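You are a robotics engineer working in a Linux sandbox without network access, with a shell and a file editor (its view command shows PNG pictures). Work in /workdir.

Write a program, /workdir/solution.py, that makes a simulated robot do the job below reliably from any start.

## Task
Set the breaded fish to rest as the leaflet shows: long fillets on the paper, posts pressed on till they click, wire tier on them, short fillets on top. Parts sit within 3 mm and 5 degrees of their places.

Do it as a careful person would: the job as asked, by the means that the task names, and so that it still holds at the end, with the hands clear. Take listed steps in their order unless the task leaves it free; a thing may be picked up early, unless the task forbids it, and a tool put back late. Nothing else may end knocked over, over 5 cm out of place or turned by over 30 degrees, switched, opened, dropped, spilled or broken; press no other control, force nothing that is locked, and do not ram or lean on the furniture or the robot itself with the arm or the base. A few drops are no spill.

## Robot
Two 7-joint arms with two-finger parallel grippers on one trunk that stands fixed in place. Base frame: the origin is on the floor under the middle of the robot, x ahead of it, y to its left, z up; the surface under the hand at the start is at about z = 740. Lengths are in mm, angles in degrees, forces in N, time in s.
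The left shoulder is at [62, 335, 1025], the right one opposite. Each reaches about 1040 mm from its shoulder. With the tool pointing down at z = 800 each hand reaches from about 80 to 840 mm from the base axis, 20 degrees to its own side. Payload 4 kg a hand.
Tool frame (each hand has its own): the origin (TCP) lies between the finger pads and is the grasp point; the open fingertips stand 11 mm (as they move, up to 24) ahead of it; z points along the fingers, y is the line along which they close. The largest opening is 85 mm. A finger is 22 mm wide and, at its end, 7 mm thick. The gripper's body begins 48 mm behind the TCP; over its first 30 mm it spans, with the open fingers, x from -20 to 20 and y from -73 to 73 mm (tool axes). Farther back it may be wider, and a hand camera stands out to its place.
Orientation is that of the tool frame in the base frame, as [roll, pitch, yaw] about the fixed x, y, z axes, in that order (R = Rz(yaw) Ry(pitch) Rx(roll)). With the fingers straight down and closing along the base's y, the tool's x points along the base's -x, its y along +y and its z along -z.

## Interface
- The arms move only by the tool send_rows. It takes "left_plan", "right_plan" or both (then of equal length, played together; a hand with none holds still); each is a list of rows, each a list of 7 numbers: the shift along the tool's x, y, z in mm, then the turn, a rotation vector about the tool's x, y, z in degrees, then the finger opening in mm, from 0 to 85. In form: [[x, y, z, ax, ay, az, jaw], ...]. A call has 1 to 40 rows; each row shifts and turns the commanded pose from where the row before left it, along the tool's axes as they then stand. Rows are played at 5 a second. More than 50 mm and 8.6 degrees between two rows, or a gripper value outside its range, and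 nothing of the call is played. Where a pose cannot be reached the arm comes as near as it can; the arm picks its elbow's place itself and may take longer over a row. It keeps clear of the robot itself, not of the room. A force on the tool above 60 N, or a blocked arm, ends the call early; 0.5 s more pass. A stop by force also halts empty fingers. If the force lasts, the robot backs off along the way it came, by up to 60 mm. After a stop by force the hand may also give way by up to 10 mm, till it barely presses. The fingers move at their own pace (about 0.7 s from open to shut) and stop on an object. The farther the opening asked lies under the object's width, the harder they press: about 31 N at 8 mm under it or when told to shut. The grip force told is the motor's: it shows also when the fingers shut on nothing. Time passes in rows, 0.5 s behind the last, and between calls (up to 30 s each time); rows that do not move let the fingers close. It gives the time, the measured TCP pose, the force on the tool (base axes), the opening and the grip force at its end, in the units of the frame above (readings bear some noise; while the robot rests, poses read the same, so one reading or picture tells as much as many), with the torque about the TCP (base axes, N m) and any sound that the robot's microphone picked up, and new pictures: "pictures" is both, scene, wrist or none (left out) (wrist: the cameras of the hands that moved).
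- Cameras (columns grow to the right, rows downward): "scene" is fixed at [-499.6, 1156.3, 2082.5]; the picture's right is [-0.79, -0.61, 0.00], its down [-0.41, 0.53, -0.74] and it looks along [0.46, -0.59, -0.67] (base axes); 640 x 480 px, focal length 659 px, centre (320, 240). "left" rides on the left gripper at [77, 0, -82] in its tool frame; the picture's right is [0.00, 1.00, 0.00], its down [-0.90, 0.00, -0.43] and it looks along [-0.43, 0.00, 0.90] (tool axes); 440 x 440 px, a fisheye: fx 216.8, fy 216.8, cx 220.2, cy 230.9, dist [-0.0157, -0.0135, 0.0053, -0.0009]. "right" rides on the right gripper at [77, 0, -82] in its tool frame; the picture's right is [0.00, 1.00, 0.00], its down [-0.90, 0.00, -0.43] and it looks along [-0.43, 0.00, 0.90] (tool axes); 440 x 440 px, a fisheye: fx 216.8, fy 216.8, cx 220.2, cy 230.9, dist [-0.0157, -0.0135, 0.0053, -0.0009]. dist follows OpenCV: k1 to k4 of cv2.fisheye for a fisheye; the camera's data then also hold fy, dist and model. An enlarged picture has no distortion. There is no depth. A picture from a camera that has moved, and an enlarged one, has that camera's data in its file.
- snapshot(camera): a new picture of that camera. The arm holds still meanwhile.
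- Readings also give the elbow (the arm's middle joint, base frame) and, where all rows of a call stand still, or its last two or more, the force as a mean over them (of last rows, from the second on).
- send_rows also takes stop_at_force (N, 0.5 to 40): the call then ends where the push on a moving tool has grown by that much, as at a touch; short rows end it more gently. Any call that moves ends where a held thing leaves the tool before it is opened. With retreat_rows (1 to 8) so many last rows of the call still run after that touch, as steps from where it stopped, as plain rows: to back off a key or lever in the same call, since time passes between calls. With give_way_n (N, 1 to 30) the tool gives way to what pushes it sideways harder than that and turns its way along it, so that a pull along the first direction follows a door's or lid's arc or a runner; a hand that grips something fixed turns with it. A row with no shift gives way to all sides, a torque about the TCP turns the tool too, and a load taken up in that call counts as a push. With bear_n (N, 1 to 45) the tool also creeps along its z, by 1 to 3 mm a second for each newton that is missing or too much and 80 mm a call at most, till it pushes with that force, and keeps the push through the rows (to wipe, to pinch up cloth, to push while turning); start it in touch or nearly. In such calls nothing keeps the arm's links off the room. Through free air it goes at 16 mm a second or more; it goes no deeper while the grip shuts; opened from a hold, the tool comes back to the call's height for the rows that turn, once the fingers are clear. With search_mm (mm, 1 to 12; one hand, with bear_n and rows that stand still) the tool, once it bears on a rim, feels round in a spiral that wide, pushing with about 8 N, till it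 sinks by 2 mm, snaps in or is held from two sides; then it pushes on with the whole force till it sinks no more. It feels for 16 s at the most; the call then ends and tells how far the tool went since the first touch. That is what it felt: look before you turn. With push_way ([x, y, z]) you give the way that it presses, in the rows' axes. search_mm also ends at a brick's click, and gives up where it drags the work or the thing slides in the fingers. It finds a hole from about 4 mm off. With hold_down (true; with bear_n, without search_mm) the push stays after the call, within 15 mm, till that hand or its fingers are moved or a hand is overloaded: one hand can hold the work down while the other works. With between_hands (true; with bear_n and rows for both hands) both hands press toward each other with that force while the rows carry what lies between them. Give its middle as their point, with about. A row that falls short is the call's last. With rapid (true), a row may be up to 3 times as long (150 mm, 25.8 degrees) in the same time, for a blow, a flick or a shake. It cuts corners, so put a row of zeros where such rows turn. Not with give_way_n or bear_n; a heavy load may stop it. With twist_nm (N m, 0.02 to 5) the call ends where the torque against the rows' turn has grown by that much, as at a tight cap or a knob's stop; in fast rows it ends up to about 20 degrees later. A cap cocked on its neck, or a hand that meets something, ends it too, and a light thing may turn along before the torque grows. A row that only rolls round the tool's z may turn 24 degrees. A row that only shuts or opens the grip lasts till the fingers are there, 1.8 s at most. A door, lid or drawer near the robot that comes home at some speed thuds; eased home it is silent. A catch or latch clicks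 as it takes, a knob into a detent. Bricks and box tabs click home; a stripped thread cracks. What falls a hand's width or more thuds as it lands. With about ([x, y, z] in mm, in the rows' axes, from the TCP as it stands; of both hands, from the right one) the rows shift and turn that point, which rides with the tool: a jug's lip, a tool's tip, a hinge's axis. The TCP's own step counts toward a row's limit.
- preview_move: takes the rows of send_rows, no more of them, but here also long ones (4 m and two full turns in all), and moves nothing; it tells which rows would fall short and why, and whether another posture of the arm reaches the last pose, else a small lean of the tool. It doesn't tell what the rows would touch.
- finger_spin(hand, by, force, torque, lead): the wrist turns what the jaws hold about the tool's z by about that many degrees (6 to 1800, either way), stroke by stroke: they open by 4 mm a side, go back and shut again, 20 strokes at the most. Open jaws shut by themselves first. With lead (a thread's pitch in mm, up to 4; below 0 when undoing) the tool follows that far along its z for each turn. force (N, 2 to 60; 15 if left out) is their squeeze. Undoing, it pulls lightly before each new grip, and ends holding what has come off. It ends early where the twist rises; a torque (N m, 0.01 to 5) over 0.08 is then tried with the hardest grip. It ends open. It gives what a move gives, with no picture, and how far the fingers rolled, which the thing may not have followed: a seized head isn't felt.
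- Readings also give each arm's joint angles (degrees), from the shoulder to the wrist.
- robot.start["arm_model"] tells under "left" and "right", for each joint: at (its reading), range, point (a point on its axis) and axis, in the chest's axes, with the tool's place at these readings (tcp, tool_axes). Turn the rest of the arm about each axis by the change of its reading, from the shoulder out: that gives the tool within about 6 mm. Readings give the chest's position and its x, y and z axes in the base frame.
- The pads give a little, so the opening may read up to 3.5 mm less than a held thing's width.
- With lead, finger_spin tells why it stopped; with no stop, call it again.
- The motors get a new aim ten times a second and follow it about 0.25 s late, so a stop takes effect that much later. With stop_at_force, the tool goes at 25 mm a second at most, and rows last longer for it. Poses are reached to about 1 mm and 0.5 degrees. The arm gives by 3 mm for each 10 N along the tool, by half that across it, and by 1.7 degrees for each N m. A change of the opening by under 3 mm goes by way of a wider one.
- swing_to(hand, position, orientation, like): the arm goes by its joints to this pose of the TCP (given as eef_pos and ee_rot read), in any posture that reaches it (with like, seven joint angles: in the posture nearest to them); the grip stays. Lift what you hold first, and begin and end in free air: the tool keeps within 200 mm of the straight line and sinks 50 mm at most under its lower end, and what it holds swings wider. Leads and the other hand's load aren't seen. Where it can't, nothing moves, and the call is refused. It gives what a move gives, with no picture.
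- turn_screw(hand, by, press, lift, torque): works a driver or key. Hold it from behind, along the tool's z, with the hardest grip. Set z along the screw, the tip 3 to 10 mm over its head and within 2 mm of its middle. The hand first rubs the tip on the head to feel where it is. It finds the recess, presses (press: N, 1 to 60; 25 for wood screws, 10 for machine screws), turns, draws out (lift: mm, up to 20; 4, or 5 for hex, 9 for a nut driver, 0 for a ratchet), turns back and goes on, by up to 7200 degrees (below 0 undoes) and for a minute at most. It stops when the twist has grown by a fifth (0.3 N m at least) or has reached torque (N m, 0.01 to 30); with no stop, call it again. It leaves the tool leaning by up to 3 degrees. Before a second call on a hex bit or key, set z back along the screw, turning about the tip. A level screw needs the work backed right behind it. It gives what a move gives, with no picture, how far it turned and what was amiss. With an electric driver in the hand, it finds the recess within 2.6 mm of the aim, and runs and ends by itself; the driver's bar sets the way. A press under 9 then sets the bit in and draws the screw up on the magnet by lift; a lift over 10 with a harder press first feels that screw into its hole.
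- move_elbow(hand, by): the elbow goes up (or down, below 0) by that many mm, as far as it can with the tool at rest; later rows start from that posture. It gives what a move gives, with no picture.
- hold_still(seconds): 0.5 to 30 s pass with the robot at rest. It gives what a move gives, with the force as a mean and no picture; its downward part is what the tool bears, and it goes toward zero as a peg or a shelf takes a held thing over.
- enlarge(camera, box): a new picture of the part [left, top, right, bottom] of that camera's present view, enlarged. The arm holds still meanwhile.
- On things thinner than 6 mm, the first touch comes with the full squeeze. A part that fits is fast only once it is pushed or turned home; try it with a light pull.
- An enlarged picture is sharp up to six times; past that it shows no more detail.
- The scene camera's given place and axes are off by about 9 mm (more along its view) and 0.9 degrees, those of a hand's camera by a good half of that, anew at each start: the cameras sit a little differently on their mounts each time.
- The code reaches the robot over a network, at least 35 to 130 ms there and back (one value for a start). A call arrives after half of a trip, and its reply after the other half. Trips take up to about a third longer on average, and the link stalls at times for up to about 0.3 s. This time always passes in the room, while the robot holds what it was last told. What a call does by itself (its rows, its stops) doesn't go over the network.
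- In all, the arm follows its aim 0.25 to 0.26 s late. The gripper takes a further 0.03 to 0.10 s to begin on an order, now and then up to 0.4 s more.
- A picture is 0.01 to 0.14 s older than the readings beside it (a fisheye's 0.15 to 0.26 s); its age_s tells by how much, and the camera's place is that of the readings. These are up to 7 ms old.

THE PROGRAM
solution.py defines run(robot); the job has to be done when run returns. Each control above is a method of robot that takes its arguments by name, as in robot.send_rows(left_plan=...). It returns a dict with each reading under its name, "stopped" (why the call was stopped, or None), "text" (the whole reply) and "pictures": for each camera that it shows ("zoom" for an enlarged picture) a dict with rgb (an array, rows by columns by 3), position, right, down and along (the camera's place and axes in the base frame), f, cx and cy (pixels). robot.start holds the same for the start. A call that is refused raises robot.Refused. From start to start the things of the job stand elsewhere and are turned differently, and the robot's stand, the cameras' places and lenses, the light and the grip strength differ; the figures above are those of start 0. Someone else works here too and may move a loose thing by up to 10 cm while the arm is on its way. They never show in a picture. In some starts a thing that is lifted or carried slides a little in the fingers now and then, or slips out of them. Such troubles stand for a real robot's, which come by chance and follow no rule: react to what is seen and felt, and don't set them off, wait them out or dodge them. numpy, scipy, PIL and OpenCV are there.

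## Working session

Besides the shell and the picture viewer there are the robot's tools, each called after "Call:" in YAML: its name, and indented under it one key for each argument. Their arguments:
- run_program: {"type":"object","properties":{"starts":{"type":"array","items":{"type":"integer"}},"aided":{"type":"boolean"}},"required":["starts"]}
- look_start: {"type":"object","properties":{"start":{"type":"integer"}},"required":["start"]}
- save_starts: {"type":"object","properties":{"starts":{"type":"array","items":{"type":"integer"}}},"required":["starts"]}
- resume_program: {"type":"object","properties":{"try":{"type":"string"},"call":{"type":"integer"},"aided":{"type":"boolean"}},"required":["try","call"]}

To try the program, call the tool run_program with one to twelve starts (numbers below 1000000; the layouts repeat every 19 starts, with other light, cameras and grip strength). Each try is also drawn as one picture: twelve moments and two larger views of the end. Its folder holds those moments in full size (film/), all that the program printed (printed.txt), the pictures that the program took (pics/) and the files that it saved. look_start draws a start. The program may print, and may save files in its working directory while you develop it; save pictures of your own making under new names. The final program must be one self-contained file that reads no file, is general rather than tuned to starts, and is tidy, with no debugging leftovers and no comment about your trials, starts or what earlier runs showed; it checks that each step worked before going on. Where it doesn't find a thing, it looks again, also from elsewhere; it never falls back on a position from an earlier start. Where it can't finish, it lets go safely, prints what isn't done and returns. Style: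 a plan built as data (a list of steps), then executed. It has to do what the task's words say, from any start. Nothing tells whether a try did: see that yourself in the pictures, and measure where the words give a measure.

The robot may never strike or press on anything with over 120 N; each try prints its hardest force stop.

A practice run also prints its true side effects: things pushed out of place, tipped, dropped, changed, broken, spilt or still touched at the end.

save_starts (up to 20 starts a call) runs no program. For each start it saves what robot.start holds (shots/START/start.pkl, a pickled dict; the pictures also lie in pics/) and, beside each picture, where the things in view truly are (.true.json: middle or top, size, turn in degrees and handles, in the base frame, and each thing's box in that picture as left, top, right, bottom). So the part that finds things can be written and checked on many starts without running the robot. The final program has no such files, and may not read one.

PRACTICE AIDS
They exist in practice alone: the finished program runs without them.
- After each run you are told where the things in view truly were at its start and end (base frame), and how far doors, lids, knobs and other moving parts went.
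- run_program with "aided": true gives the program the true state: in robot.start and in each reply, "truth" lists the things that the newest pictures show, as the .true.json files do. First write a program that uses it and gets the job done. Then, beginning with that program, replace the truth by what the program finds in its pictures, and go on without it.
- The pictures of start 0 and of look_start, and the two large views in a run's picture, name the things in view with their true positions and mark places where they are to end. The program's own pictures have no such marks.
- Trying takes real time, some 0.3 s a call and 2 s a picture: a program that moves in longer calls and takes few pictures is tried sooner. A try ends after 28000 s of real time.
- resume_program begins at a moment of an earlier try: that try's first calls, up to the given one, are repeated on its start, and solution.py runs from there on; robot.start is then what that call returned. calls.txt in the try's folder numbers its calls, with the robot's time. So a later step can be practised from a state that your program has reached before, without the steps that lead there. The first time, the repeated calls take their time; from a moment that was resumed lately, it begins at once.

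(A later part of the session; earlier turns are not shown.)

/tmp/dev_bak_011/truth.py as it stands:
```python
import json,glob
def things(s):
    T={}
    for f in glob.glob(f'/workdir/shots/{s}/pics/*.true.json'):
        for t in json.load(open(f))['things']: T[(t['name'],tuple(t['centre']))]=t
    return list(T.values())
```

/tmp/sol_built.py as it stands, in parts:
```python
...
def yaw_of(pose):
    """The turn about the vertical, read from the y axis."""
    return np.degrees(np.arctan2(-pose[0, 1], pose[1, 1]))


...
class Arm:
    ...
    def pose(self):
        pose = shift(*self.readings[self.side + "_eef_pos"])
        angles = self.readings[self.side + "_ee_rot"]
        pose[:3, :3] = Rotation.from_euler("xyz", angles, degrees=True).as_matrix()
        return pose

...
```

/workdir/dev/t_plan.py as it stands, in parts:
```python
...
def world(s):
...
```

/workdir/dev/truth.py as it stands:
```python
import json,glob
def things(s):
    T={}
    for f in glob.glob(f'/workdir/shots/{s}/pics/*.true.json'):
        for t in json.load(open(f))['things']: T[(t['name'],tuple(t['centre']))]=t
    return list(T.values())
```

```bash
cd /workdir/dev; cat c_view.py d_fit.py e_shapes.py
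```

```text
# ---------------------------------------------------------------- pictures

class View:
    """A fisheye picture of a hand's camera, with where the hand stood."""

    def __init__(self, picture, arm):
        self.arm, self.tool, self.boxes = arm, arm.pose, hand_boxes(min(arm.width, OPEN))[:4]
        self.focal = np.array([picture["f"], picture["fy"]], float)
        self.centre = np.array([picture["cx"], picture["cy"]], float)
        self.dist = picture["dist"]
        self.rgb = np.asarray(picture["rgb"])
        self.size = self.rgb.shape[1::-1]
        self.image = np.log(self.rgb.astype(np.float32) + 12.0)

    @property
    def camera(self):
        return self.tool @ self.arm.eye

    def project(self, points):
        local = apply(inverse(self.camera), points)
        radius = np.hypot(local[..., 0], local[..., 1]) + 1e-9
        angle = np.arctan2(radius, local[..., 2])
        scale = angle * np.polyval([*self.dist[::-1], 1.0], angle ** 2) / radius
        return self.centre + self.focal * local[..., :2] * scale[..., None]

    def sees(self, points, margin=2.0, screens=()):
        """Which points lie in the picture and are hidden neither by the hand nor by the screening things."""
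        pixels, eye = self.project(points), self.camera[:3, 3]
        seen = ((pixels > 2) & (pixels < np.array(self.size) - 3)).all(-1)
        seen &= unit(points - eye) @ self.camera[:3, 2] > 0.53
        solids = [(self.tool, self.boxes), (self.tool @ np.diag([1, -1, 1, 1]), self.boxes)]
        solids += [(thing.pose, thing.kind.boxes) for thing in screens]
        for pose, boxes in solids:
            origin = apply(inverse(pose), eye)
            rays = apply(inverse(pose), points) - origin + 1e-9
            for low, high in boxes:
                a, b = (low - margin - origin) / rays, (high + margin - origin) / rays
                enter, leave = np.minimum(a, b).max(-1), np.maximum(a, b).min(-1)
                seen &= ~((enter < leave) & (enter > 0) & (enter < 1))
        return seen

    def colours(self, pixels):
        """The logarithms of red, green and blue at an array of pixels with two leading axes."""
        u, v = pixels[..., 0].astype(np.float32), pixels[..., 1].astype(np.float32)
        return cv2.remap(self.image, u, v, cv2.INTER_LINEAR, borderMode=cv2.BORDER_REPLICATE)

    def overhead(self, xs, ys, height, screens):
        """The colours on a level grid, and weights that tell how well each cell is seen."""
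        def spread(values):
            return cv2.resize(values.astype(np.float32), None, fx=4, fy=4)[4:len(ys) + 4, 4:len(xs) + 4]

        coarse = lattice(*(v[0] + (v[1] - v[0]) * (np.arange(-4, len(v) + 8, 4) + 1.5) for v in (xs, ys)), height)
        rays = self.camera[:3, 3] - coarse
        weight = self.sees(coarse, 6.0, screens) * unit(rays)[..., 2] ** 8 * 250.0 / np.linalg.norm(rays, axis=-1)
        return self.colours(spread(self.project(coarse))), spread(weight)


# ---------------------------------------------------------------- fitting shapes to pictures

LEVEL = (0, 1, 5)
ANY_WAY = (0, 1, 2, 3, 4, 5)


@dataclass(eq=False)
class Part:
    """A convex piece of a thing."""
    points: np.ndarray
    tones: list             # weights of red, green and blue that give more on the part than beside it
    contrast: float = 0.02  # the fall in tone per mm that makes a fair edge
    hazy: float = 0.0       # the share of its outline that may show no edge

    def silhouette(self, eye, count):
        """Points spread evenly along the outline that is seen from the eye."""
        rays = self.points - eye
        ahead = unit(rays.mean(0))
        plane = rays @ np.linalg.svd(ahead[None])[2][1:].T / np.maximum(rays @ ahead, 1.0)[:, None]
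        ring = cv2.convexHull(plane.astype(np.float32), returnPoints=False)[:, 0]
        ring = np.append(ring, ring[0])
        run = np.append(0.0, np.cumsum(np.linalg.norm(np.diff(plane[ring], axis=0), axis=1)))
        at = (np.arange(count) + 0.5) * run[-1] / count
        return np.stack([np.interp(at, run, column) for column in self.points[ring].T], 1)


def outward(ring):
    """The outward normals of a closed line in a plane."""
    normals = unit(np.roll(ring, -1, 0) - np.roll(ring, 1, 0))[:, ::-1] * [1, -1]
    return normals * np.sign(np.sum(normals * (ring - ring.mean(0))))


def nudged(pose, change, free=ANY_WAY):
    """The pose shifted along, and turned about, those of its own six axes that are free."""
    full = np.zeros(6)
    full[list(free)] = change
    return pose @ shift(*full[:3]) @ turn(*full[3:])


class Outline:
    """The edges that one view shows near the outline that a part has at a pose."""

    COUNT = 72

    def __init__(self, view, part, pose, reach, screens):
        eye = apply(inverse(pose), view.camera[:3, 3])
        points = part.silhouette(eye, self.COUNT)
        seen = view.sees(apply(pose, points), screens=screens)
        pixels = view.project(apply(pose, points))
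        normals, tangents = outward(pixels), np.roll(pixels, -1, 0) - np.roll(pixels, 1, 0)
        self.scale = view.focal[0] / np.linalg.norm(part.points.mean(0) - eye)
        self.pitch = max(0.5 / self.scale, 0.3)
        self.middle = int(reach / self.pitch) + 2
        self.steps = np.arange(-self.middle, self.middle + 1) * self.pitch
        across = self.scale * self.steps[:, None] * normals[:, None]
        colours = np.mean([view.colours((pixels + k * tangents)[:, None] + across) for k in (-0.17, 0, 0.17)], 0)
        slopes = gaussian_filter1d(colours[seen], 2.0, axis=1, order=1, mode="nearest") / self.pitch
        fall = (-slopes @ np.transpose(part.tones)).max(-1)
        self.view, self.points, self.pixels, self.normals = view, points[seen], pixels[seen], normals[seen]
        self.fall, self.score = fall, fall / (np.abs(fall) + part.contrast)
        self.light = np.exp(gaussian_filter1d(colours[seen].mean(-1), 2.0, axis=1, mode="nearest"))

    def offsets(self, pose):
        """How far outward, in mm, the outline's points lie at another pose."""
        return np.sum((self.view.project(apply(pose, self.points)) - self.pixels) * self.normals, 1) / self.scale

    def support(self, offsets):
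        """The strength of the edges at rows of such offsets."""
        columns = np.clip(np.rint(offsets / self.pitch).astype(int) + self.middle, 0, 2 * self.middle)
        return self.score[np.arange(len(self.score)), columns]

    def edges(self):
        """The offset of the strongest edge at each point, and a weight from 0 to 1 for it."""
        rough = (self.fall * (1 - 0.5 * (self.steps / self.steps[-1]) ** 2)).argmax(1)
        linear = self.fall * self.light
        best = (linear * (np.abs(np.arange(len(self.steps)) - rough[:, None]) < 4))[:, 1:-1].argmax(1) + 1
        rows = np.arange(len(best))
        before, peak, after = (linear[rows, best + k] for k in (-1, 0, 1))
        bend = np.maximum(2 * peak - before - after, 1e-6)
        offsets = self.steps[best] + self.pitch * np.clip((after - before) / (2 * bend), -1, 1)
        return offsets, np.maximum(self.score[rows, best], 0.0)


def fit(parts, pose, views, free=LEVEL, reach=8.0, screens=()):
    """Move the pose till the parts' outlines lie on edges. Returns it and a quality up to 1."""
    size = max(np.linalg.norm(part.points, axis=1).max() for part in parts)
    units = np.array([1.0 if axis < 3 else min(57.3 / size, 1.5) for axis in free])
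    tries = np.random.default_rng(0).uniform(-1, 1, (1500, len(free)))
    for span in (reach, reach / 2, 0.0, 0.0, 0.0):
        outlines = [Outline(view, part, pose, 1.5 * span + 2.5, screens) for view in views for part in parts]
        count = sum(len(outline.points) for outline in outlines)
        if count < 25:
            return pose, 0.0
        slopes = [np.stack([o.offsets(nudged(pose, step, free)) for step in np.diag(units)]) for o in outlines]
        if span:
            votes = sum(o.support(span * tries @ slope).sum(1) for o, slope in zip(outlines, slopes))
            change = span * tries[votes.argmax()]
        else:
            offsets, weights = (np.concatenate(column) for column in zip(*(o.edges() for o in outlines)))
            slope, change = np.concatenate(slopes, 1), np.zeros(len(free))
            for _ in range(5):
                weighed = slope * weights / (1 + (change @ slope - offsets) ** 2)
                change = np.linalg.solve(weighed @ slope.T + 0.3 * np.eye(len(free)), weighed @ offsets)
        pose = nudged(pose, change * units, free)
    support = np.concatenate([o.support(change @ slope) for o, slope in zip(outlines, slopes)])
    skipped = int(parts[0].hazy * count)
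    return pose, float(np.sort(support)[skipped:skipped + count // 3].mean())


def scan(parts, views, heights, yaws, low, high, most, inset=0.0, screens=()):
    """The likeliest places (x, y, yaw) of parts between two corners, by their outlines from above."""
    rings = [part.silhouette(1e4 * UP, 160)[:, :2] for part in parts]
    cell = 2.0 if np.abs(rings).max() < 100 else 4.0
    xs, ys = (a + cell * np.arange(next_fast_len(int((b - a) / cell))) for a, b in zip(low, high))
    fields, total = np.zeros((len(parts), len(ys), len(xs)), np.complex64), 0.04 * len(heights)
    for view, height in itertools.product(views, heights):
        image, weight = view.overhead(xs, ys, height, screens)
        total = total + weight
        for field, part in zip(fields, parts):
            down, along = np.gradient(cv2.GaussianBlur(image @ np.float32(part.tones[0]), (0, 0), 0.8), cell)
            field -= weight * (along + 1j * down) / (np.hypot(along, down) + 0.4 * part.contrast)
    spectra = fft2(fields / total)
    best, best_yaw = np.full(fields.shape[1:], -1.0), np.zeros(fields.shape[1:])
    for yaw in yaws:
        kernels = np.zeros_like(fields)
        for kernel, ring in zip(kernels, rings):
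            ring = ring @ turn(z=yaw)[:2, :2].T
            normals = outward(ring)
            bends = gaussian_filter1d(np.linalg.norm(normals - np.roll(normals, 1, 0), axis=1), 4, mode="wrap")
            weights = bends / bends.sum() + 0.7 / len(ring) if inset else np.ones(len(ring))
            cells = np.rint((ring - inset * normals) / cell).astype(int)
            np.add.at(kernel, (cells[:, 1], cells[:, 0]), normals @ [1, 1j] * weights / weights.sum())
        score = ifft2((spectra * fft2(kernels).conj()).mean(0)).real
        best_yaw[score > best] = yaw
        best = np.maximum(best, score)
    places = []
    for _ in range(most):
        row, column = np.unravel_index(best.argmax(), best.shape)
        places.append((xs[column], ys[row], best_yaw[row, column]))
        cv2.circle(best, (int(column), int(row)), 9, -1.0, -1)
    return places


def dark_spots(views, low, high, known):
    """The middles (x, y) of small things that look black from every side, but for known black places."""
    cell = 2.0
    xs, ys = (np.arange(a, b, cell) for a, b in zip(low, high))
    images, weights = zip(*(view.overhead(xs, ys, TABLE + 16.0, ()) for view in views))
    useful = np.array(weights) > np.maximum(0.4 * np.max(weights, 0), 0.01)
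    red = np.where(useful, np.array(images)[..., 0], 0.0).max(0)
    usual = np.percentile(red[red > 0], 70)
    red = cv2.GaussianBlur(np.where(red > 0, red, usual).astype(np.float32), (0, 0), 1.0)
    small, large = (cv2.getStructuringElement(cv2.MORPH_ELLIPSE, (size, size)) for size in (4, 17))
    surround = cv2.morphologyEx(red, cv2.MORPH_CLOSE, large)
    darkness = (surround - red) * (surround > usual - 0.9) * ~known(lattice(xs, ys))
    spots = cv2.morphologyEx((darkness > 0.55).astype(np.uint8), cv2.MORPH_OPEN, small)
    count, labels, _, middles = cv2.connectedComponentsWithStats(spots)
    order = sorted(range(1, count), key=lambda label: -darkness[labels == label].sum())
    return [np.array(low) + cell * middles[label] for label in order]


def calibrate(arm, views, pan):
    """Find how the arm's camera sits on its mount, from views of the paper. False if they disagree."""
    def placed(values):
        arm.eye = nudged(eye, values[:6])
        return Thing(PAN, nudged(pan.pose, values[6:9], LEVEL))

    def errors(values):
        pose = placed(values).pose
        misses = [weight * (outline.offsets(pose) - offset + values[9] / outline.scale)
                  for outline, (offset, weight) in zip(outlines, edges)]
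        return np.concatenate(misses + [values[:3] / 30, values[3:6] / 4, values[9:] * reach ** 2 / 3])

    eye, values = arm.eye, np.zeros(10)
    for reach in (18.0, 12.0, 8.0, 5.0, 3.0, 2.5):
        seen = placed(values)
        outlines = [Outline(view, PAN.parts[0], seen.pose, reach, [seen]) for view in views]
        edges = [outline.edges() for outline in outlines]
        values = least_squares(errors, values, loss="soft_l1" if reach > 5 else "cauchy", f_scale=reach / 8).x
    misfits = [np.median(np.abs(offset) + 3 * (weight < 0.5)) for offset, weight in edges if len(offset) > 20]
    agreed = len(misfits) > 2 and np.percentile(misfits, 75) < 0.9
    pan.pose = placed(values * agreed).pose
    return agreed


# ---------------------------------------------------------------- the things of the job

TABLE = 740.0
PAPER, LINER, BOARD, SEAT, TIER_SEAT, WIRES = 6.4, 12.0, 8.0, 7.0, 62.5, 6.0  # heights of what things rest on
SLOTS = (-90.0, -30.0, 30.0, 90.0)  # along the pan, for either kind of fillet
STUDS = tuple(itertools.product((-140.0, 140.0), (83.0, -83.0)))

BRIGHT, DARK = [(0.33, 0.33, 0.33)], [(-0.33, -0.33, -0.33)]
WARM, COLD, RED = [(1.0, 0.0, -1.0)], [(-1.0, 0.0, 1.0)], [(0.6, -0.6, 0.0)]
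GOLDEN = [(0.6, 1.0, -0.6), (0.6, 1.4, -2.0), (0.4, 0.6, 0.0)]


@dataclass(eq=False)
class Kind:
    name: str
    parts: list         # what the cameras see of it
    boxes: np.ndarray   # what is solid of it: low and high corners
    sure: float         # the quality of a fit from which it counts as seen
    width: float = 0.0  # what the fingers read when they hold it

    @cached_property
    def cloud(self):
        """Points all over the solid boxes."""
        return np.concatenate([skin(box, 3.0 if np.abs(self.boxes).max() < 100 else 8.0) for box in self.boxes])


@dataclass(eq=False)
class Thing:
    kind: Kind
    pose: np.ndarray
    place: int = None  # the number of the place that it is given to
    laid: int = 0      # how often it has been set down there

    @property
    def fallen(self):
        return tilt_of(self.pose) > 20.0

    @property
    def cloud(self):
        return apply(self.pose, self.kind.cloud)

    def covers(self, points, half_x, half_y):
        """Which points lie over a rectangle round the thing's middle."""
        return (np.abs(apply(inverse(self.pose), points)[..., :2]) < [half_x, half_y]).all(-1)

    def overlaps(self, other):
        """Whether the two take up much the same room."""
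        middles = [apply(thing.pose, thing.kind.boxes.mean(1)) for thing in (self, other)]
        return np.linalg.norm(middles[0][:, None] - middles[1], axis=2).min() < 19.0


def block(half_x, half_y, *heights):
    return np.array(list(itertools.product((-half_x, half_x), (-half_y, half_y), heights)), float)


def lathe(*rings):
    """A round body from its rings along z: (radius, height)."""
    angles = np.linspace(0, 2 * np.pi, 24, endpoint=False)
    return np.array([(r * np.cos(a), r * np.sin(a), z) for r, z in rings for a in angles])


def walls(half_x, half_y, thickness, height):
    x, y = half_x - thickness, half_y - thickness
    return np.array([[[-half_x, y, 0], [half_x, half_y, height]], [[-half_x, -half_y, 0], [half_x, -y, height]],
                     [[x, -half_y, 0], [half_x, half_y, height]], [[-half_x, -half_y, 0], [-x, half_y, height]]])


def fillet_kind(name, sections):
    """A fillet from its rounded cross-sections, from head to tail: (y, left, right, bottom, top)."""
    angles = np.linspace(0, 2 * np.pi, 16, endpoint=False)
    across, up = (np.sign(v) * np.abs(v) ** (2 / 3) / 2 + 0.5 for v in (np.cos(angles), np.sin(angles)))
    points = [np.stack([left + (right - left) * across, np.full(16, y), low + (top - low) * up], 1)
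              for y, left, right, low, top in sections]
    boxes = [[[(a[1] + b[1]) / 2, a[0], 0], [(a[2] + b[2]) / 2, b[0], max(a[4], b[4])]]
             for a, b in zip(sections, sections[1:])]
    return Kind(name, [Part(np.concatenate(points), GOLDEN)], np.array(boxes, float), 0.44, 38.5)


LONG = fillet_kind("long fillet", [
    (-68.7, -2.6, 2.4, 5, 12), (-58.2, -15.7, 15.3, 1, 16), (-42.2, -21, 20.5, 0, 18), (-20.2, -19.3, 19.2, 0, 21),
    (7.8, -17.2, 17.8, 0, 20.5), (39.8, -16.1, 16.9, 0, 15.5), (61.8, -9.4, 11.6, 1, 13.5), (67.8, -7.5, 6.5, 2, 11)])
SHORT = fillet_kind("short fillet", [
    (-43.2, -0.5, 9.3, 8.2, 11.5), (-38.3, -9.7, 14.9, 0.9, 16.9), (-25.6, -19, 17.9, 1, 19.1), (-13.5, -19.3, 19.3, 3.4, 18),
    (5.4, -16.8, 16.9, 0.9, 16.8), (28.9, -13.2, 15.2, 0.2, 16.5), (35, -9.9, 14.3, 0.7, 13), (42.2, 2.5, 12.1, 3.1, 9.4)])
FILLETS = (LONG, SHORT)
PAN = Kind("pan", [Part(block(125.8, 93.9, PAPER), BRIGHT, 0.04, 0.25)], walls(162.5, 106, 5, 19.5), 0.5)
TRAY = Kind("tray", [Part(block(161.5, 173.5, 29.0), COLD, 0.02, 0.25), Part(block(146.5, 159, LINER), WARM)],
            walls(158, 170.5, 5, 32), 0.33)
POST = Kind("post", [Part(lathe((9.5, 0.7), (9.5, 55.5)), DARK, 0.1, 0.35)],
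            np.array([[[-8, -8, 0], [8, 8, 55]], [[-3, -3, 55], [3, 3, 72]]], float), 0.45, 19.0)
PIN = Part(lathe((3.5, 55), (3.5, 66), (1.0, 72)), BRIGHT + COLD, 0.1)
FOOT = Part(lathe((9.5, 0.7), (9.5, 8)), DARK, 0.1, 0.5)
HANDLE = np.concatenate([block(6.4, 26.5, 32.3, 40.5), block(3.3, 29.6, 32.3, 40.5), block(3.3, 26.5, 29.2, 43.6)])
TIER = Kind("tier", [Part(apply(shift(x), HANDLE), RED, 0.03, 0.25) for x in (-140, 140)],
            np.array([[[-150, -93, 0], [150, 93, WIRES]], [[-147, -40, 0], [-133, 40, 43]],
                      [[133, -40, 0], [147, 40, 43]]], float), 0.45, 13.5)
LEAFLET = Kind("leaflet", [Part(np.array([[x, y, 2.04 * y] for x in (-210, 210) for y in (0, 130)]), COLD, 0.02, 0.3)],
               np.array([[[-212, 13 * k, 26.5 * k], [212, 193 - 6 * k, 26.5 * (k + 1)]] for k in range(10)]), 0.3)
```

```bash
cd /workdir/dev; cat f_scene.py devtail.py; cat t_plan.py an.py show.py t_pic.py mk.sh; ls /workdir /workdir/tries 2>/dev/null | head -50
```

```text
# ---------------------------------------------------------------- what stands on the table

WHOLE_TABLE = (190.0, -680.0), (920.0, 820.0)
ROOM = np.array([-380.0, 1150.0])  # the hands stay between these distances to the left of the tray's middle
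LYING = turn(y=82.0) @ shift(z=-27.5)


def nearest(views, pose, most=3):
    """The views that show a place best."""
    views = [view for view in views if view.sees(apply(pose, block(12, 12, 10))).mean() > 0.7] or list(views)
    views.sort(key=lambda view: apart(view.camera, pose))
    return [view for view in views[:most] if apart(view.camera, pose) < apart(views[0].camera, pose) + 170.0]


def stray(kind, a, b):
    """How far any point of a thing lies from itself at two poses."""
    return np.linalg.norm(apply(a, kind.cloud) - apply(b, kind.cloud), axis=1).max()


def around(pose, distance):
    return pose[:2, 3] - distance, pose[:2, 3] + distance


class Relief:
    """How high the things stand, mm by mm, each taken as wider than it is by a spare margin."""

    LOW, SIZE = np.array([100.0, -800.0]), np.array([1000, 1800])

    def __init__(self, things, room, spare):
        right, left = np.clip(room - self.LOW[1], 1, self.SIZE[1] - 1).astype(int)
        self.heights = np.full(self.SIZE[::-1], np.inf, np.float32)
        self.heights[right:left] = TABLE
        slabs = [apply(thing.pose, skin(box + np.outer([-spare, spare], [1, 1, 0]), np.inf))
                 for thing in things for box in thing.kind.boxes]
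        for slab in sorted(slabs, key=lambda corners: corners[:, 2].max()):
            ring = cv2.convexHull(np.rint(16 * (slab[:, :2] - self.LOW)).astype(np.int32))
            cv2.fillConvexPoly(self.heights, ring, float(slab[:, 2].max()), shift=4)

    def hits(self, points):
        """How many of the points lie in or under something."""
        columns, rows = np.clip(np.rint(points[:, :2] - self.LOW).astype(int), 0, self.SIZE - 1).T
        return np.count_nonzero(points[:, 2] < self.heights[rows, columns])

    def admits(self, tool, jaw):
        """Whether the hand can come straight down to this pose."""
        cloud = hand_cloud(round(jaw))
        points = apply(tool, cloud)
        return not self.hits(points) and points[cloud[:, 2] < -40.0, 2].min() > TABLE + 14.0


class Scene:
    """The things that have been found, and the ways to find them."""

    def __init__(self, things=()):
        self.things = list(things)
        self.doubted = []  # things that a near look did not bear out
        self.snags = []    # poses of the tool that the fingers could not get down to

    def all(self, *kinds):
        return [thing for thing in self.things if thing.kind in kinds]

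    def one(self, kind, place=None):
        return next((thing for thing in self.all(kind) if place in (None, thing.place)), None)

    @property
    def missing(self):
        return [kind for kind, count in ((LONG, 4), (POST, 4), (TIER, 1), (SHORT, 4)) if len(self.all(kind)) < count]

    @property
    def screens(self):
        return self.all(TRAY, PAN)

    @property
    def ceiling(self):
        """The height above which a hand or its load passes over everything but the leaflet."""
        return max([TABLE + 80.0] + [t.cloud[:, 2].max() for t in self.things if t.kind is not LEAFLET]) + 22.0

    def spot(self, kind, number):
        """The pose of a place in the frame of the pan."""
        if kind is POST:
            return shift(*STUDS[number], SEAT)
        if kind is TIER:
            return shift(z=TIER_SEAT)
        if kind is LONG:
            return shift(SLOTS[number], 0.0, PAPER)
        play = inverse(self.one(PAN).pose) @ (self.one(TIER, 0) or self.one(PAN)).pose
        return shift(SLOTS[number] + play[0, 3] / 2, play[1, 3] / 2, TIER_SEAT + WIRES)

    def support(self, x, y):
        """The height at which a fillet rests there."""
        tier, pan, tray = self.one(TIER, 0), self.one(PAN), self.one(TRAY)
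        floors = ((tier, 150, 93, TIER_SEAT + WIRES), (pan, 160, 104, PAPER), (tray, 157, 170, LINER))
        return TABLE + next((z for thing, a, b, z in floors if thing and thing.covers([x, y, 0.0], a, b)), 0.0)

    def relief(self, without=None, spare=1.0):
        room = ROOM + (self.one(TRAY).pose[1, 3] if self.one(TRAY) else -205.0)
        return Relief([thing for thing in self.things if thing is not without], room, spare)

    # -- finding

    def find_large(self, kind, views, area=WHOLE_TABLE):
        """Look for the pan, the tray, the tier or the leaflet, and note where it is."""
        parts, height, yaws, most = kind.parts, kind.parts[0].points[:, 2].mean(), range(-224, -44, 2), 4
        if kind is LEAFLET:
            parts, height, yaws, most = [Part(block(210, 15, 0.0), COLD)], 5.0, range(-130, -49, 3), 25
        feet = [TABLE + BOARD, TABLE + TIER_SEAT] if kind is TIER else [TABLE]
        screens, fits = self.all(TRAY) if kind is LEAFLET else (), []
        for foot in feet if self.one(POST, len(STUDS) - 1) else feet[:1]:
            for x, y, yaw in scan(parts, views, [foot + height], yaws, *area, most, screens=screens):
                pose = flat(x, y, foot, yaw) @ shift(y=-15.0 * (kind is LEAFLET))
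                fits.append(self.weigh(Thing(kind, pose), nearest(views, pose, 4)))
        pose, quality = max(fits, key=lambda found: found[1])
        if quality < kind.sure:
            return None
        if not self.one(kind):
            self.things.append(Thing(kind, pose))
        thing = self.one(kind)
        thing.pose = pose if pose[:, 0] @ thing.pose[:, 0] > 0.0 else pose @ turn(z=180.0)
        return thing

    def weigh(self, thing, views):
        """Like refit, for a large thing at a rough place, and for cameras that may not yet agree."""
        kind = thing.kind
        pose, quality = self.refit(thing, views, 14.0)
        if kind is TIER:
            return pose, min(fit([handle], pose, views, (2,), 1.0)[1] for handle in kind.parts)
        screens = self.all(TRAY) if kind is LEAFLET else [thing] * (kind is PAN)
        whole = [replace(part, hazy=0.1) for part in kind.parts]
        alone = np.mean(sorted(fit(whole, pose, [view], (0, 1, 2, 5), 9.0, screens)[1] for view in views)[-2:])
        return pose, (max(quality, alone) + alone) / 2

    def refit(self, thing, views, reach=7.0):
        """The pose near the known one that fits these views best, and its quality."""
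        kind, pose, free = thing.kind, thing.pose, LEVEL
        parts, screens = kind.parts, [other for other in self.screens if other.kind is not kind]
        if kind is PAN:
            screens = [thing]
        elif kind is TIER:
            free = (0, 1, 2, 4, 5) if len(views) > 1 and thing.place is None else LEVEL
        elif kind is POST and thing.fallen:
            parts, free, screens = parts + [PIN], (0, 1, 2, 3, 4) if len(views) > 1 else (0, 1, 2), self.all(TRAY)
        elif kind is POST:
            free = (0, 1)
            if len(views) > 1:
                pose = fit(parts, pose, views, (0, 1, 2), reach, screens)[0]
                x, y, z = pose[:3, 3]
                pose = raised(pose, min(self.support(x, y) - z, TABLE + BOARD - z, key=abs))
        return fit(parts, pose, views, free, reach, screens)

    def either_way(self, fillet, views):
        """Like refit, but the fillet may also lie the other way round."""
        turned = Thing(fillet.kind, fillet.pose @ turn(z=180.0))
        return max(self.refit(fillet, views), self.refit(turned, views), key=lambda found: found[1])

    def fillets_in(self, views, area, most):
        """What looks like a fillet in the area, with its quality."""
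        found = []
        for kind, level in itertools.product((LONG, SHORT), [10.0] + [TIER_SEAT] * bool(self.one(TIER, 0))):
            for x, y, yaw in scan(kind.parts, views, [TABLE + level + 8.0], range(0, 360, 8), *area, most, 2.5):
                pose = flat(x, y, self.support(x, y), yaw)
                if abs(pose[2, 3] - TABLE - level) < 25.0:
                    pose, quality = self.either_way(Thing(kind, pose), nearest(views, pose))
                    found.append((Thing(kind, pose), quality + 0.04 * (kind is LONG)))
        return found

    def posts_in(self, views, area):
        """What looks like a standing or a fallen post in the area, with its quality."""
        def known(points):
            rims = [(PAN, (167, 111), (122, 90)), (TRAY, (166, 178), (141, 154))]
            hidden = [t.covers(points, *out) & ~t.covers(points, *inner) for k, out, inner in rims for t in self.all(k)]
            return np.any(hidden + [self.on_leaflet(points)], 0)

        found = []
        for x, y in dark_spots(views, *area, known)[:14]:
            near = nearest(views, shift(x, y, TABLE + 20.0), 4)
            pose, quality = self.refit(Thing(POST, shift(x, y, self.support(x, y) + 3.0)), near, 9.0)
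            if quality < POST.sure:
                guesses = [flat(x, y, self.support(x, y) + 13.0, yaw) @ LYING for yaw in range(0, 360, 30)]
                fits = sorted((self.refit(Thing(POST, guess), near, 12.0) for guess in guesses), key=lambda f: -f[1])
                fits = [self.refit(Thing(POST, guess), near) for guess, _ in fits[:3]]
                pose, quality = max([(pose, quality)] + [(p, q - 0.08) for p, q in fits], key=lambda each: each[1])
            found.append((Thing(POST, pose), quality - 0.15 * (len(near) < 2)))
        return found

    def on_leaflet(self, points):
        leaflet = self.one(LEAFLET)
        if not leaflet:
            return np.zeros(np.shape(points)[:-1], bool)
        return Thing(LEAFLET, leaflet.pose @ shift(y=200.0)).covers(points, 235, 208)

    def admit(self, found, leniency=0.0):
        """Note those of the things found that are new, the surest first."""
        found = [(any(map(thing.overlaps, self.doubted)), quality, thing) for thing, quality in found]
        for doubted, quality, thing in sorted(found, key=lambda each: 0.2 * each[0] - each[1]):
            new = not any(map(thing.overlaps, self.all(POST, *FILLETS)))
            wanted = len(self.all(thing.kind)) < 4 and not self.on_leaflet(thing.pose[:3, 3])
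            if new and wanted and quality > thing.kind.sure - leniency and (leniency or not doubted):
                self.things.append(thing)

    def take_stock(self, views, leniency):
        """Find anew everything that is not on the stand."""
        self.things = [thing for thing in self.things if thing.place is not None or thing.kind in (PAN, TRAY, LEAFLET)]
        for kind in (TRAY, LEAFLET) if self.one(TIER, 0) else (TRAY, LEAFLET, TIER):
            self.find_large(kind, views)
        self.admit(self.fillets_in(views, WHOLE_TABLE, 16), leniency)
        if POST in self.missing:
            self.admit(self.posts_in(views, WHOLE_TABLE), leniency)

    def confirm(self, thing, views):
        """Bring a thing's pose up to date where it is plainly seen near its known place."""
        pose, quality = (self.either_way if thing.kind in FILLETS else self.refit)(thing, views)
        if quality > thing.kind.sure + 0.05:
            thing.pose = pose
        return quality > thing.kind.sure + 0.05

    def follow(self, thing, views):
        """Look for a thing at and round its known place. False if it is gone."""
        kind, area = thing.kind, around(thing.pose, 190.0)
        if self.confirm(thing, views):
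            return True
        if kind in (PAN, TIER):
            return bool(self.find_large(kind, views, around(thing.pose, 330.0)))
        others = [other for other in self.all(LONG, SHORT, POST) if other is not thing]
        found = self.fillets_in(views, area, 10) if kind in FILLETS else self.posts_in(views, area)
        fits = [(new.pose, quality) for new, quality in found if new.kind is kind and not any(map(new.overlaps, others))]
        pose, quality = self.refit(thing, views)
        pose, quality = max(fits + [(pose, quality + 0.07)], key=lambda each: each[1])
        if quality > kind.sure:
            thing.pose = pose
        return quality > kind.sure

    def move_stand(self, change):
        """Note that the pan has moved, and with it all that has been set on it."""
        for thing in self.things:
            if thing.kind is PAN or thing.place is not None:
                thing.pose = change @ thing.pose




# ======== development only
import pickle as _pickle, time as _time, traceback as _tb
class Recorder:
    def __init__(self, robot):
        self._r=robot; self.start=robot.start; self.Refused=robot.Refused; self.log=[('start',{},self._pack(robot.start),'')]; self.tag=''; self.notes=[]
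    def _pack(self,r):
        r=dict(r)
        r['pictures']={c:{**p,'rgb':cv2.imencode('.png',np.ascontiguousarray(p['rgb']))[1].tobytes()} for c,p in (r.get('pictures') or {}).items()}
        return r
    def __getattr__(self,n):
        f=getattr(self._r,n)
        def g(**k):
            r=f(**k); self.log.append((n,k,self._pack(r),self.tag)); return r
        return g
    def save(self): _pickle.dump(self.log,open('log.pkl','wb')); _pickle.dump(self.notes,open('notes.pkl','wb'))
_run=run
def run(robot):
    robot=Recorder(robot)
    def simple(x):
        if isinstance(x,Thing): return ('Thing',x.kind.name,x.pose.copy(),x.place)
        if isinstance(x,Move): return ('Move',x.arm.side,x.grip,x.jaw,x.spot,x.cost,x.final)
        if isinstance(x,Kind): return x.name
        if isinstance(x,Arm): return x.side
        if isinstance(x,View): return ('View',x.call)
        if isinstance(x,(list,tuple)): return [simple(y) for y in x]
        return x
    v0=View.__init__
    def v1(self,*a): v0(self,*a); self.call=len(robot.log)-1
    View.__init__=v1
    jobs=[]
    def spy(cls,name,state=False):
        f=getattr(cls,name)
        def g(self,*a,**k):
            if cls is Job and not jobs: jobs.append(self)
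            before=simple(a); c0=len(robot.log)-1; out='raised'; t0=_time.process_time()
            if state: robot.tag=name
            try:
                r=f(self,*a,**k); out=simple(r); return r
            except Exception as e:
                out='raised '+repr(e); raise
            finally:
                j=jobs[0] if jobs else None
                robot.notes.append(dict(name=name,calls=(c0,len(robot.log)-1),args=before,out=out,cpu=_time.process_time()-t0,
                    things=simple(j.scene.things) if j else None,held=j and j.held and (j.held.arm.side,j.held.thing.kind.name,j.held.load.copy()),mounts=j and {a.side:a.eye.copy() for a in j.arms}))
        setattr(cls,name,g); return f,g
    for st in PLAN:
        n=st.action.__name__
        if n!='g' and getattr(Job,n).__name__!='g': spy(Job,n,True)
        if n!='g': st.action=getattr(Job,n)
    for n in ('choose','take','see_load','let_go','check_stand','views_round','watch','drag','recover','approach','push_home','side_views'):
        if hasattr(Job,n): spy(Job,n)
    for n in ('find_large','admit','take_stock'): spy(Scene,n)
    f0=fit; fits=[]
    def f1(parts,pose,views,*a,**k):
        r=f0(parts,pose,views,*a,**k); fits.append((len(robot.log)-1,[v.call for v in views],r[0],r[1])); return r
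    globals()['fit']=f1; robot.notes.append(dict(name='fits',calls=(0,0),args=[],out=fits,cpu=0,things=None,held=None,mounts=None))
    c0=calibrate
    def c1(arm,views,pan):
        r=c0(arm,views,pan); robot.notes.append(dict(name='calibrate',calls=(len(robot.log)-1,)*2,args=[arm.side,len(views)],out=r,cpu=0,things=None,held=None,mounts=None)); return r
    globals()['calibrate']=c1
    try: _run(robot)
    except Exception: _tb.print_exc(file=__import__('sys').stdout)
    finally: robot.save(); print('calls',len(robot.log),'pics',sum(len(x[2]['pictures']) for x in robot.log),'t',robot.log[-1][2]['time'],'cpu',round(_time.process_time()))
import sys,time; sys.path.insert(0,'/workdir/dev')
from off import *
from truth import things
S=build('a_core','b_arm','c_view','d_fit','e_shapes','f_scene','g_plan'); globals().update({k:v for k,v in S.__dict__.items() if not k.startswith('_')})
LEAF={0:(710,122,-80),2:(752,2,-99),3:(755,-14,-99),6:(760,134,-81),7:(811,25,-93),12:(691,223,-93),13:(759,105,-93),16:(698,107,-86),5:(712,-29,-77),17:(795,30,-95)}
def world(s):
    st=pickle.load(open(f'/workdir/shots/{s}/start.pkl','rb')); rb=types.SimpleNamespace(start=st); rd=dict(st)
    arms=[Arm(rb,k,rd) for k in ('right','left')]; sc=Scene()
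    for t in things(s):
        k=next((k for n,k in (('long',LONG),('short',SHORT),('pan',PAN),('tray',TRAY),('post',POST),('tier',TIER)) if n in t['name']),None)
        if k is None: continue
        P=flat(*t['centre'][:2],t['foot_top_z'][0],t['yaw'])
        if k is POST: P=shift(*P[:3,3]) if t['tilt']<5 else shift(*t['centre'])@turn(z=-90)@turn(y=68)@shift(z=-36)
        sc.things.append(Thing(k,P))
    p=sc.one(PAN).pose; L=LEAF.get(s,(apply(p,block(162,106,0))[:,0].max()+85,p[1,3]-50,-90)); sc.things.append(Thing(LEAFLET,flat(L[0],L[1],740,L[2])))
    return sc,arms
def lean(m): return round(tilt_of(m.grip@turn(y=180)))
if __name__=='__main__':
  for s in range(19):
    sc,arms=world(s); pan=sc.one(PAN).pose; out=[]; t0=time.time()
    for kind in (LONG,POST,TIER,SHORT):
        for n in range(len(sc.all(kind))):
            w=''
            for _ in range(4):
                c=[t for t in sc.all(kind) if t.place==n] or [t for t in sc.all(kind) if t.place is None]
                ms=[(m,t) for t in c for m in [Planner(sc,arms,t).best(n)] if m]
                if not ms and kind in (LONG,SHORT): ms=[(m,t) for t in c for m in [Planner(sc,arms,t).drag()] if m]
                if not ms: w+='NONE'; c[0].place=n; break
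                m,th=min(ms,key=lambda o:o[0].cost); th.place=n
                if m.jaw==0: w+=f'D{((pan@m.spot)[:2,3]-th.pose[:2,3]).round().astype(int).tolist()}'; th.pose=pan@m.spot; continue
                w+=m.arm.side[0]+(str(lean(m)) if lean(m) else '')+('' if m.jaw in(58,48,40) else f'j{m.jaw:.0f}')+(f'a{m.grip[1,3]:.0f}' if kind in (LONG,SHORT) and abs(m.grip[1,3])>8 else '')
                if kind is TIER: w+=f' swing {m.arm.sweep(th.pose@m.grip,pan@m.spot@m.grip,m.arm.posture(th.pose@m.grip)[1]):.0f}'
                th.pose=pan@m.spot
                if m.final: break
            out.append(w)
        out.append('|')
    print(s,*out,round(time.time()-t0))
import sys,time,re; sys.path.insert(0,'/workdir/dev')
from off import *
from truth import things
S=build('a_core','b_arm','c_view','d_fit','e_shapes','f_scene','g_plan','h_job'); globals().update({k:v for k,v in S.__dict__.items() if not k.startswith('_') and k!='run'})
np.set_printoptions(suppress=True,precision=2,linewidth=160)
KINDS={k.name:k for k in (LONG,SHORT,PAN,TRAY,POST,TIER,LEAFLET)}
WORD={LONG:'long',SHORT:'short',PAN:'pan',TRAY:'tray',POST:'post',TIER:'tier',LEAFLET:'leaflet'}
def load(pat):
    f=sorted(glob.glob(f'/workdir/runs/{pat}/log.pkl'))[-1]; g=Log(S,f.split('/')[-2]); g.notes=pickle.load(open(f.replace('log.pkl','notes.pkl'),'rb'))
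    m=[n['mounts'] for n in g.notes if n['mounts']][-1]
    for s,a in g.arms.items(): a.eye=m[s]
    g.by={v.call:v for v in g.views}; return g
def loads(pat):
    for f in sorted(glob.glob(f'/workdir/runs/{pat}/log.pkl')): yield load(f.split('/')[-2])
def scene_of(note):
    sc=Scene(); sc.things=[Thing(KINDS[k],p,pl) for _,k,p,pl in note['things']]; return sc
def draw(v,things,scale=2,gain=1.0,col=(255,0,255)):
    im=cv2.resize(np.clip(v.rgb*gain,0,255).astype('u1'),None,fx=scale,fy=scale,interpolation=cv2.INTER_CUBIC)
    for t in things:
        for p in t.kind.parts:
            P=apply(t.pose,p.silhouette(apply(inverse(t.pose),v.camera[:3,3]),72)); P=P[v.sees(P)]
            for q in v.project(P): cv2.circle(im,tuple(np.rint((q+.5)*scale-.5).astype(int).tolist()),1,col,-1)
    cv2.putText(im,str(v.call),(5,25),0,.8,(255,255,0),2); return im
from an import *
def truth_at(g,c,kind,pose):
    for i in range(c,max(c-3,-1),-1):
        T=[t for t in g.L[i][2].get('truth') or [] if WORD[kind] in t['name']]
        if T:
            mid=apply(pose,[0,0,{POST:36,TIER:21.5}.get(kind,10.5)]); t=min(T,key=lambda t:np.linalg.norm(mid-t['centre']))
            d=(mid-t['centre']); d=d if kind is POST else turn(z=-yaw_of(pose))[:3,:3]@d
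            return f"err {d.round(1)} "+('' if kind is POST else f"{wrap(yaw_of(pose)-t['yaw']):.1f}")+(f" tilt {t['tilt']}/{tilt_of(pose):.0f}" if t['tilt'] or tilt_of(pose)>1 else '')
    return 'no truth'
def show(g,lo=0,hi=1e9,only=None):
    for n in sorted(g.notes,key=lambda n:n['calls'][1]):
        c=n['calls'][1]; nm=n['name']
        if not lo<=c<=hi or nm in('admit','find_large','approach','fits') or only and nm not in only: continue
        s=''
        if nm=='choose' and not isinstance(n['out'],str):
            m,t=n['out']; s=f"{t[1]} at {t[2][:3,3].round()} {m[1]} jaw {m[3]} lean {tilt_of(m[2]@turn(y=180)):.0f} cost {m[5]:.1f} {'' if m[6] else 'NOT FINAL'}"
        elif nm=='watch':
            a=n['args'][0]; k=KINDS[a[1]]; c2=[t for t in n['things'] if t[1]==a[1]]
            if isinstance(n['out'],str): s=n['out']
            else:
                t=min(c2,key=lambda t:apart(t[2],a[2])); s=f"{a[1]} moved {(inverse(a[2])@t[2])[:3,3].round(1)} {wrap(yaw_of(t[2])-yaw_of(a[2])):.1f} "+truth_at(g,c,k,t[2])
        elif nm=='see_load' and n['held']:
            side,k,load=n['held']; tool=[v for v in g.views if v.call<=c and v.arm.side==side][-1].tool; s=f"{k} load {load[:3,3].round(1)} "+truth_at(g,c,KINDS[k],tool@load)
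        elif nm in('check_pan','check_stand','calibrate_camera'):
            s=truth_at(g,c,PAN,scene_of(n).one(PAN).pose)+f" calls {n['calls']}"
        elif nm=='take_stock': s=str([(t[1][:2],*t[2][:2,3].round().astype(int).tolist()) for t in n['things']])
        else: s=f"{[a for a in n['args'] if isinstance(a,(str,int))]} -> {n['out'] if isinstance(n['out'],(str,bool,np.bool_,float)) else ''}"
        if nm in('watch','see_load','check_pan','check_stand'): s+=' q '+' '.join([f'{f[3]:.2f}' for m in g.notes if m['name']=='fits' for f in m['out'] if f[0]==c][:3])
        print(c,f"t{g.L[c][2].get('time',0):.0f}" if 'time' in g.L[c][2] else '',nm,s)
def calls(g,lo,hi):
    for i in range(lo,hi+1):
        n,k,r,tag=g.L[i]
        if n=='snapshot': print(i,'snapshot',k['camera']); continue
        for s in ('left','right'):
            if s+'_plan' in k or k.get('hand')==s:
                extra=[l[:230] for l in r['text'].split('\n') if not re.match(r'(left|right)[_ ]|time|chest|truth',l)]
                print(i,n[:4],s[0],len(k.get(s+'_plan',[])),{a:b for a,b in k.items() if 'plan' not in a and a!='push_way'},r[s+'_eef_pos'],r[s+'_ee_rot'],'F',r[s+'_ft_force'],'w',r[s+'_grip_width'],*extra)
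if __name__=='__main__':
    g=load(sys.argv[1]); a=[int(x) for x in sys.argv[3:]]
    (calls if sys.argv[2:3]==['calls'] else show)(g,*a)
from show import *
g=load(sys.argv[1]); ims=[]
for c in map(int,sys.argv[2:]):
    n=[n for n in g.notes if n['things'] and n['calls'][1]>=c]; n=min(n,key=lambda n:n['calls'][1])
    ims.append(draw(g.by[c],scene_of(n).things,1.5,1.3))
while len(ims)%3: ims.append(ims[0]*0)
cv2.imwrite('/workdir/my/a.png',np.vstack([np.hstack(ims[i:i+3]) for i in range(0,len(ims),3)])[...,::-1])
#!/bin/bash
cd /workdir/dev; cat a_core.py b_arm.py c_view.py d_fit.py e_shapes.py f_scene.py g_plan.py h_job.py > ../solution.py
[ "$1" = final ] || cat devtail.py >> ../solution.py
python3 -c "import ast;ast.parse(open('/workdir/solution.py').read())"; wc -l ../solution.py
/workdir:
dev
my
pics
runs
shots
solution.py
start0
```

```bash
cd /workdir/dev; export OMP_NUM_THREADS=1 OPENBLAS_NUM_THREADS=1; cat t_n.py; python3 - <<'E'
from t_plan import *
for s in (14,17,2):
    sc,arms=world(s)
    print(s)
    for t in sc.things: print('  ',t.kind.name,t.pose[:3,3].round(),round(yaw_of(t.pose)))
E
```

```text
from t_plan import *
ims=[]
for s in (2,14,17):
    sc,arms=world(s); im=np.full((620,620,3),255,'u1'); c=sc.one(TRAY).pose[:2,3]+[0,80]
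    def px(P): return np.rint(np.c_[310-(P[:,1]-c[1])*.9,310-(P[:,0]-c[0])*.9]).astype(np.int32)
    for t in sc.things:
        col={LONG:(0,140,255),SHORT:(0,0,220),POST:(0,0,0)}.get(t.kind,(120,120,120))
        for b in t.kind.boxes: cv2.polylines(im,[cv2.convexHull(px(apply(t.pose,skin(b,np.inf))))],True,col,1)
        if t.kind is SHORT:
            cv2.putText(im,str(t.pose[:2,3].round().astype(int)),tuple(px(t.pose[None,:3,3])[0].tolist()),0,.4,(0,100,0),1)
            pl=Planner(sc,arms,t); print(s,t.pose[:3,3],round(yaw_of(t.pose)),'aside',bool(pl.aside()),'drag',bool(pl.drag()))
    cv2.putText(im,str(s),(5,25),0,.8,(0,0,0),2); ims.append(im)
cv2.imwrite('/workdir/my/b.png',np.hstack(ims))
14
   pan [563. 126. 740.] -180
   tier [660. 478. 748.] 174
   long fillet [ 661. -176.  752.] 83
   long fillet [ 668. -266.  752.] 88
   long fillet [667. -83. 740.] -68
   long fillet [ 668. -402.  752.] 93
   short fillet [ 529. -198.  752.] -87
   short fillet [ 418. -387.  740.] 4
   short fillet [ 526. -300.  752.] 130
   short fillet [ 587. -489.  740.] -123
   post [651. 284. 748.] 0
   post [432. 268. 740.] 0
   post [760.  -4. 740.] 0
   post [426. 348. 740.] 0
   tray [ 610. -300.  740.] -90
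   leaflet [810.  76. 740.] -90
17
   pan [566.  53. 740.] -92
   tier [613. 484. 748.] -30
   long fillet [ 645. -203.  752.] -88
   long fillet [ 618. -266.  752.] 88
   long fillet [ 626. -334.  752.] -92
   long fillet [ 679. -480.  740.] -93
   short fillet [ 479. -198.  752.] -87
   short fillet [ 471. -266.  752.] 88
   short fillet [ 369. -259.  740.] -170
   short fillet [ 489. -419.  752.] 109
   post [383.  60. 740.] 0
   post [735. 223. 740.] 0
   post [722. -13. 740.] 0
   post [529. 260. 749.] -90
   tray [ 560. -300.  740.] -90
   leaflet [795.  30. 740.] -95
2
   pan [515.  55. 740.] -90
   tier [486. 516. 748.] 49
   long fillet [ 576. -198.  752.] -87
   long fillet [ 568. -266.  752.] 88
   long fillet [ 455. -487.  740.] 75
   long fillet [ 642. -376.  752.] 16
   short fillet [ 429. -198.  752.] -87
   short fillet [656. -82. 740.] -177
   short fillet [ 429. -334.  752.] -92
   short fillet [ 421. -402.  752.] 93
   post [695. 238. 740.] 0
   post [684. 121. 740.] 0
   post [384.  84. 740.] 0
   post [327. 214. 740.] 0
   tray [ 510. -300.  740.] -90
   leaflet [752.   2. 740.] -99
```

```bash
cd /workdir/dev; export OMP_NUM_THREADS=1 OPENBLAS_NUM_THREADS=1; timeout 500 python3 t_n.py
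```

```text
2 [ 429. -198.  752.] -87 aside True drag True
2 [656. -82. 740.] -177 aside False drag True
2 [ 429. -334.  752.] -92 aside True drag True
2 [ 421. -402.  752.] 93 aside True drag True
14 [ 529. -198.  752.] -87 aside True drag True
14 [ 418. -387.  740.] 4 aside False drag False
14 [ 526. -300.  752.] 130 aside True drag True
14 [ 587. -489.  740.] -123 aside True drag True
17 [ 479. -198.  752.] -87 aside True drag True
17 [ 471. -266.  752.] 88 aside True drag True
17 [ 369. -259.  740.] -170 aside False drag False
17 [ 489. -419.  752.] 109 aside False drag True
```

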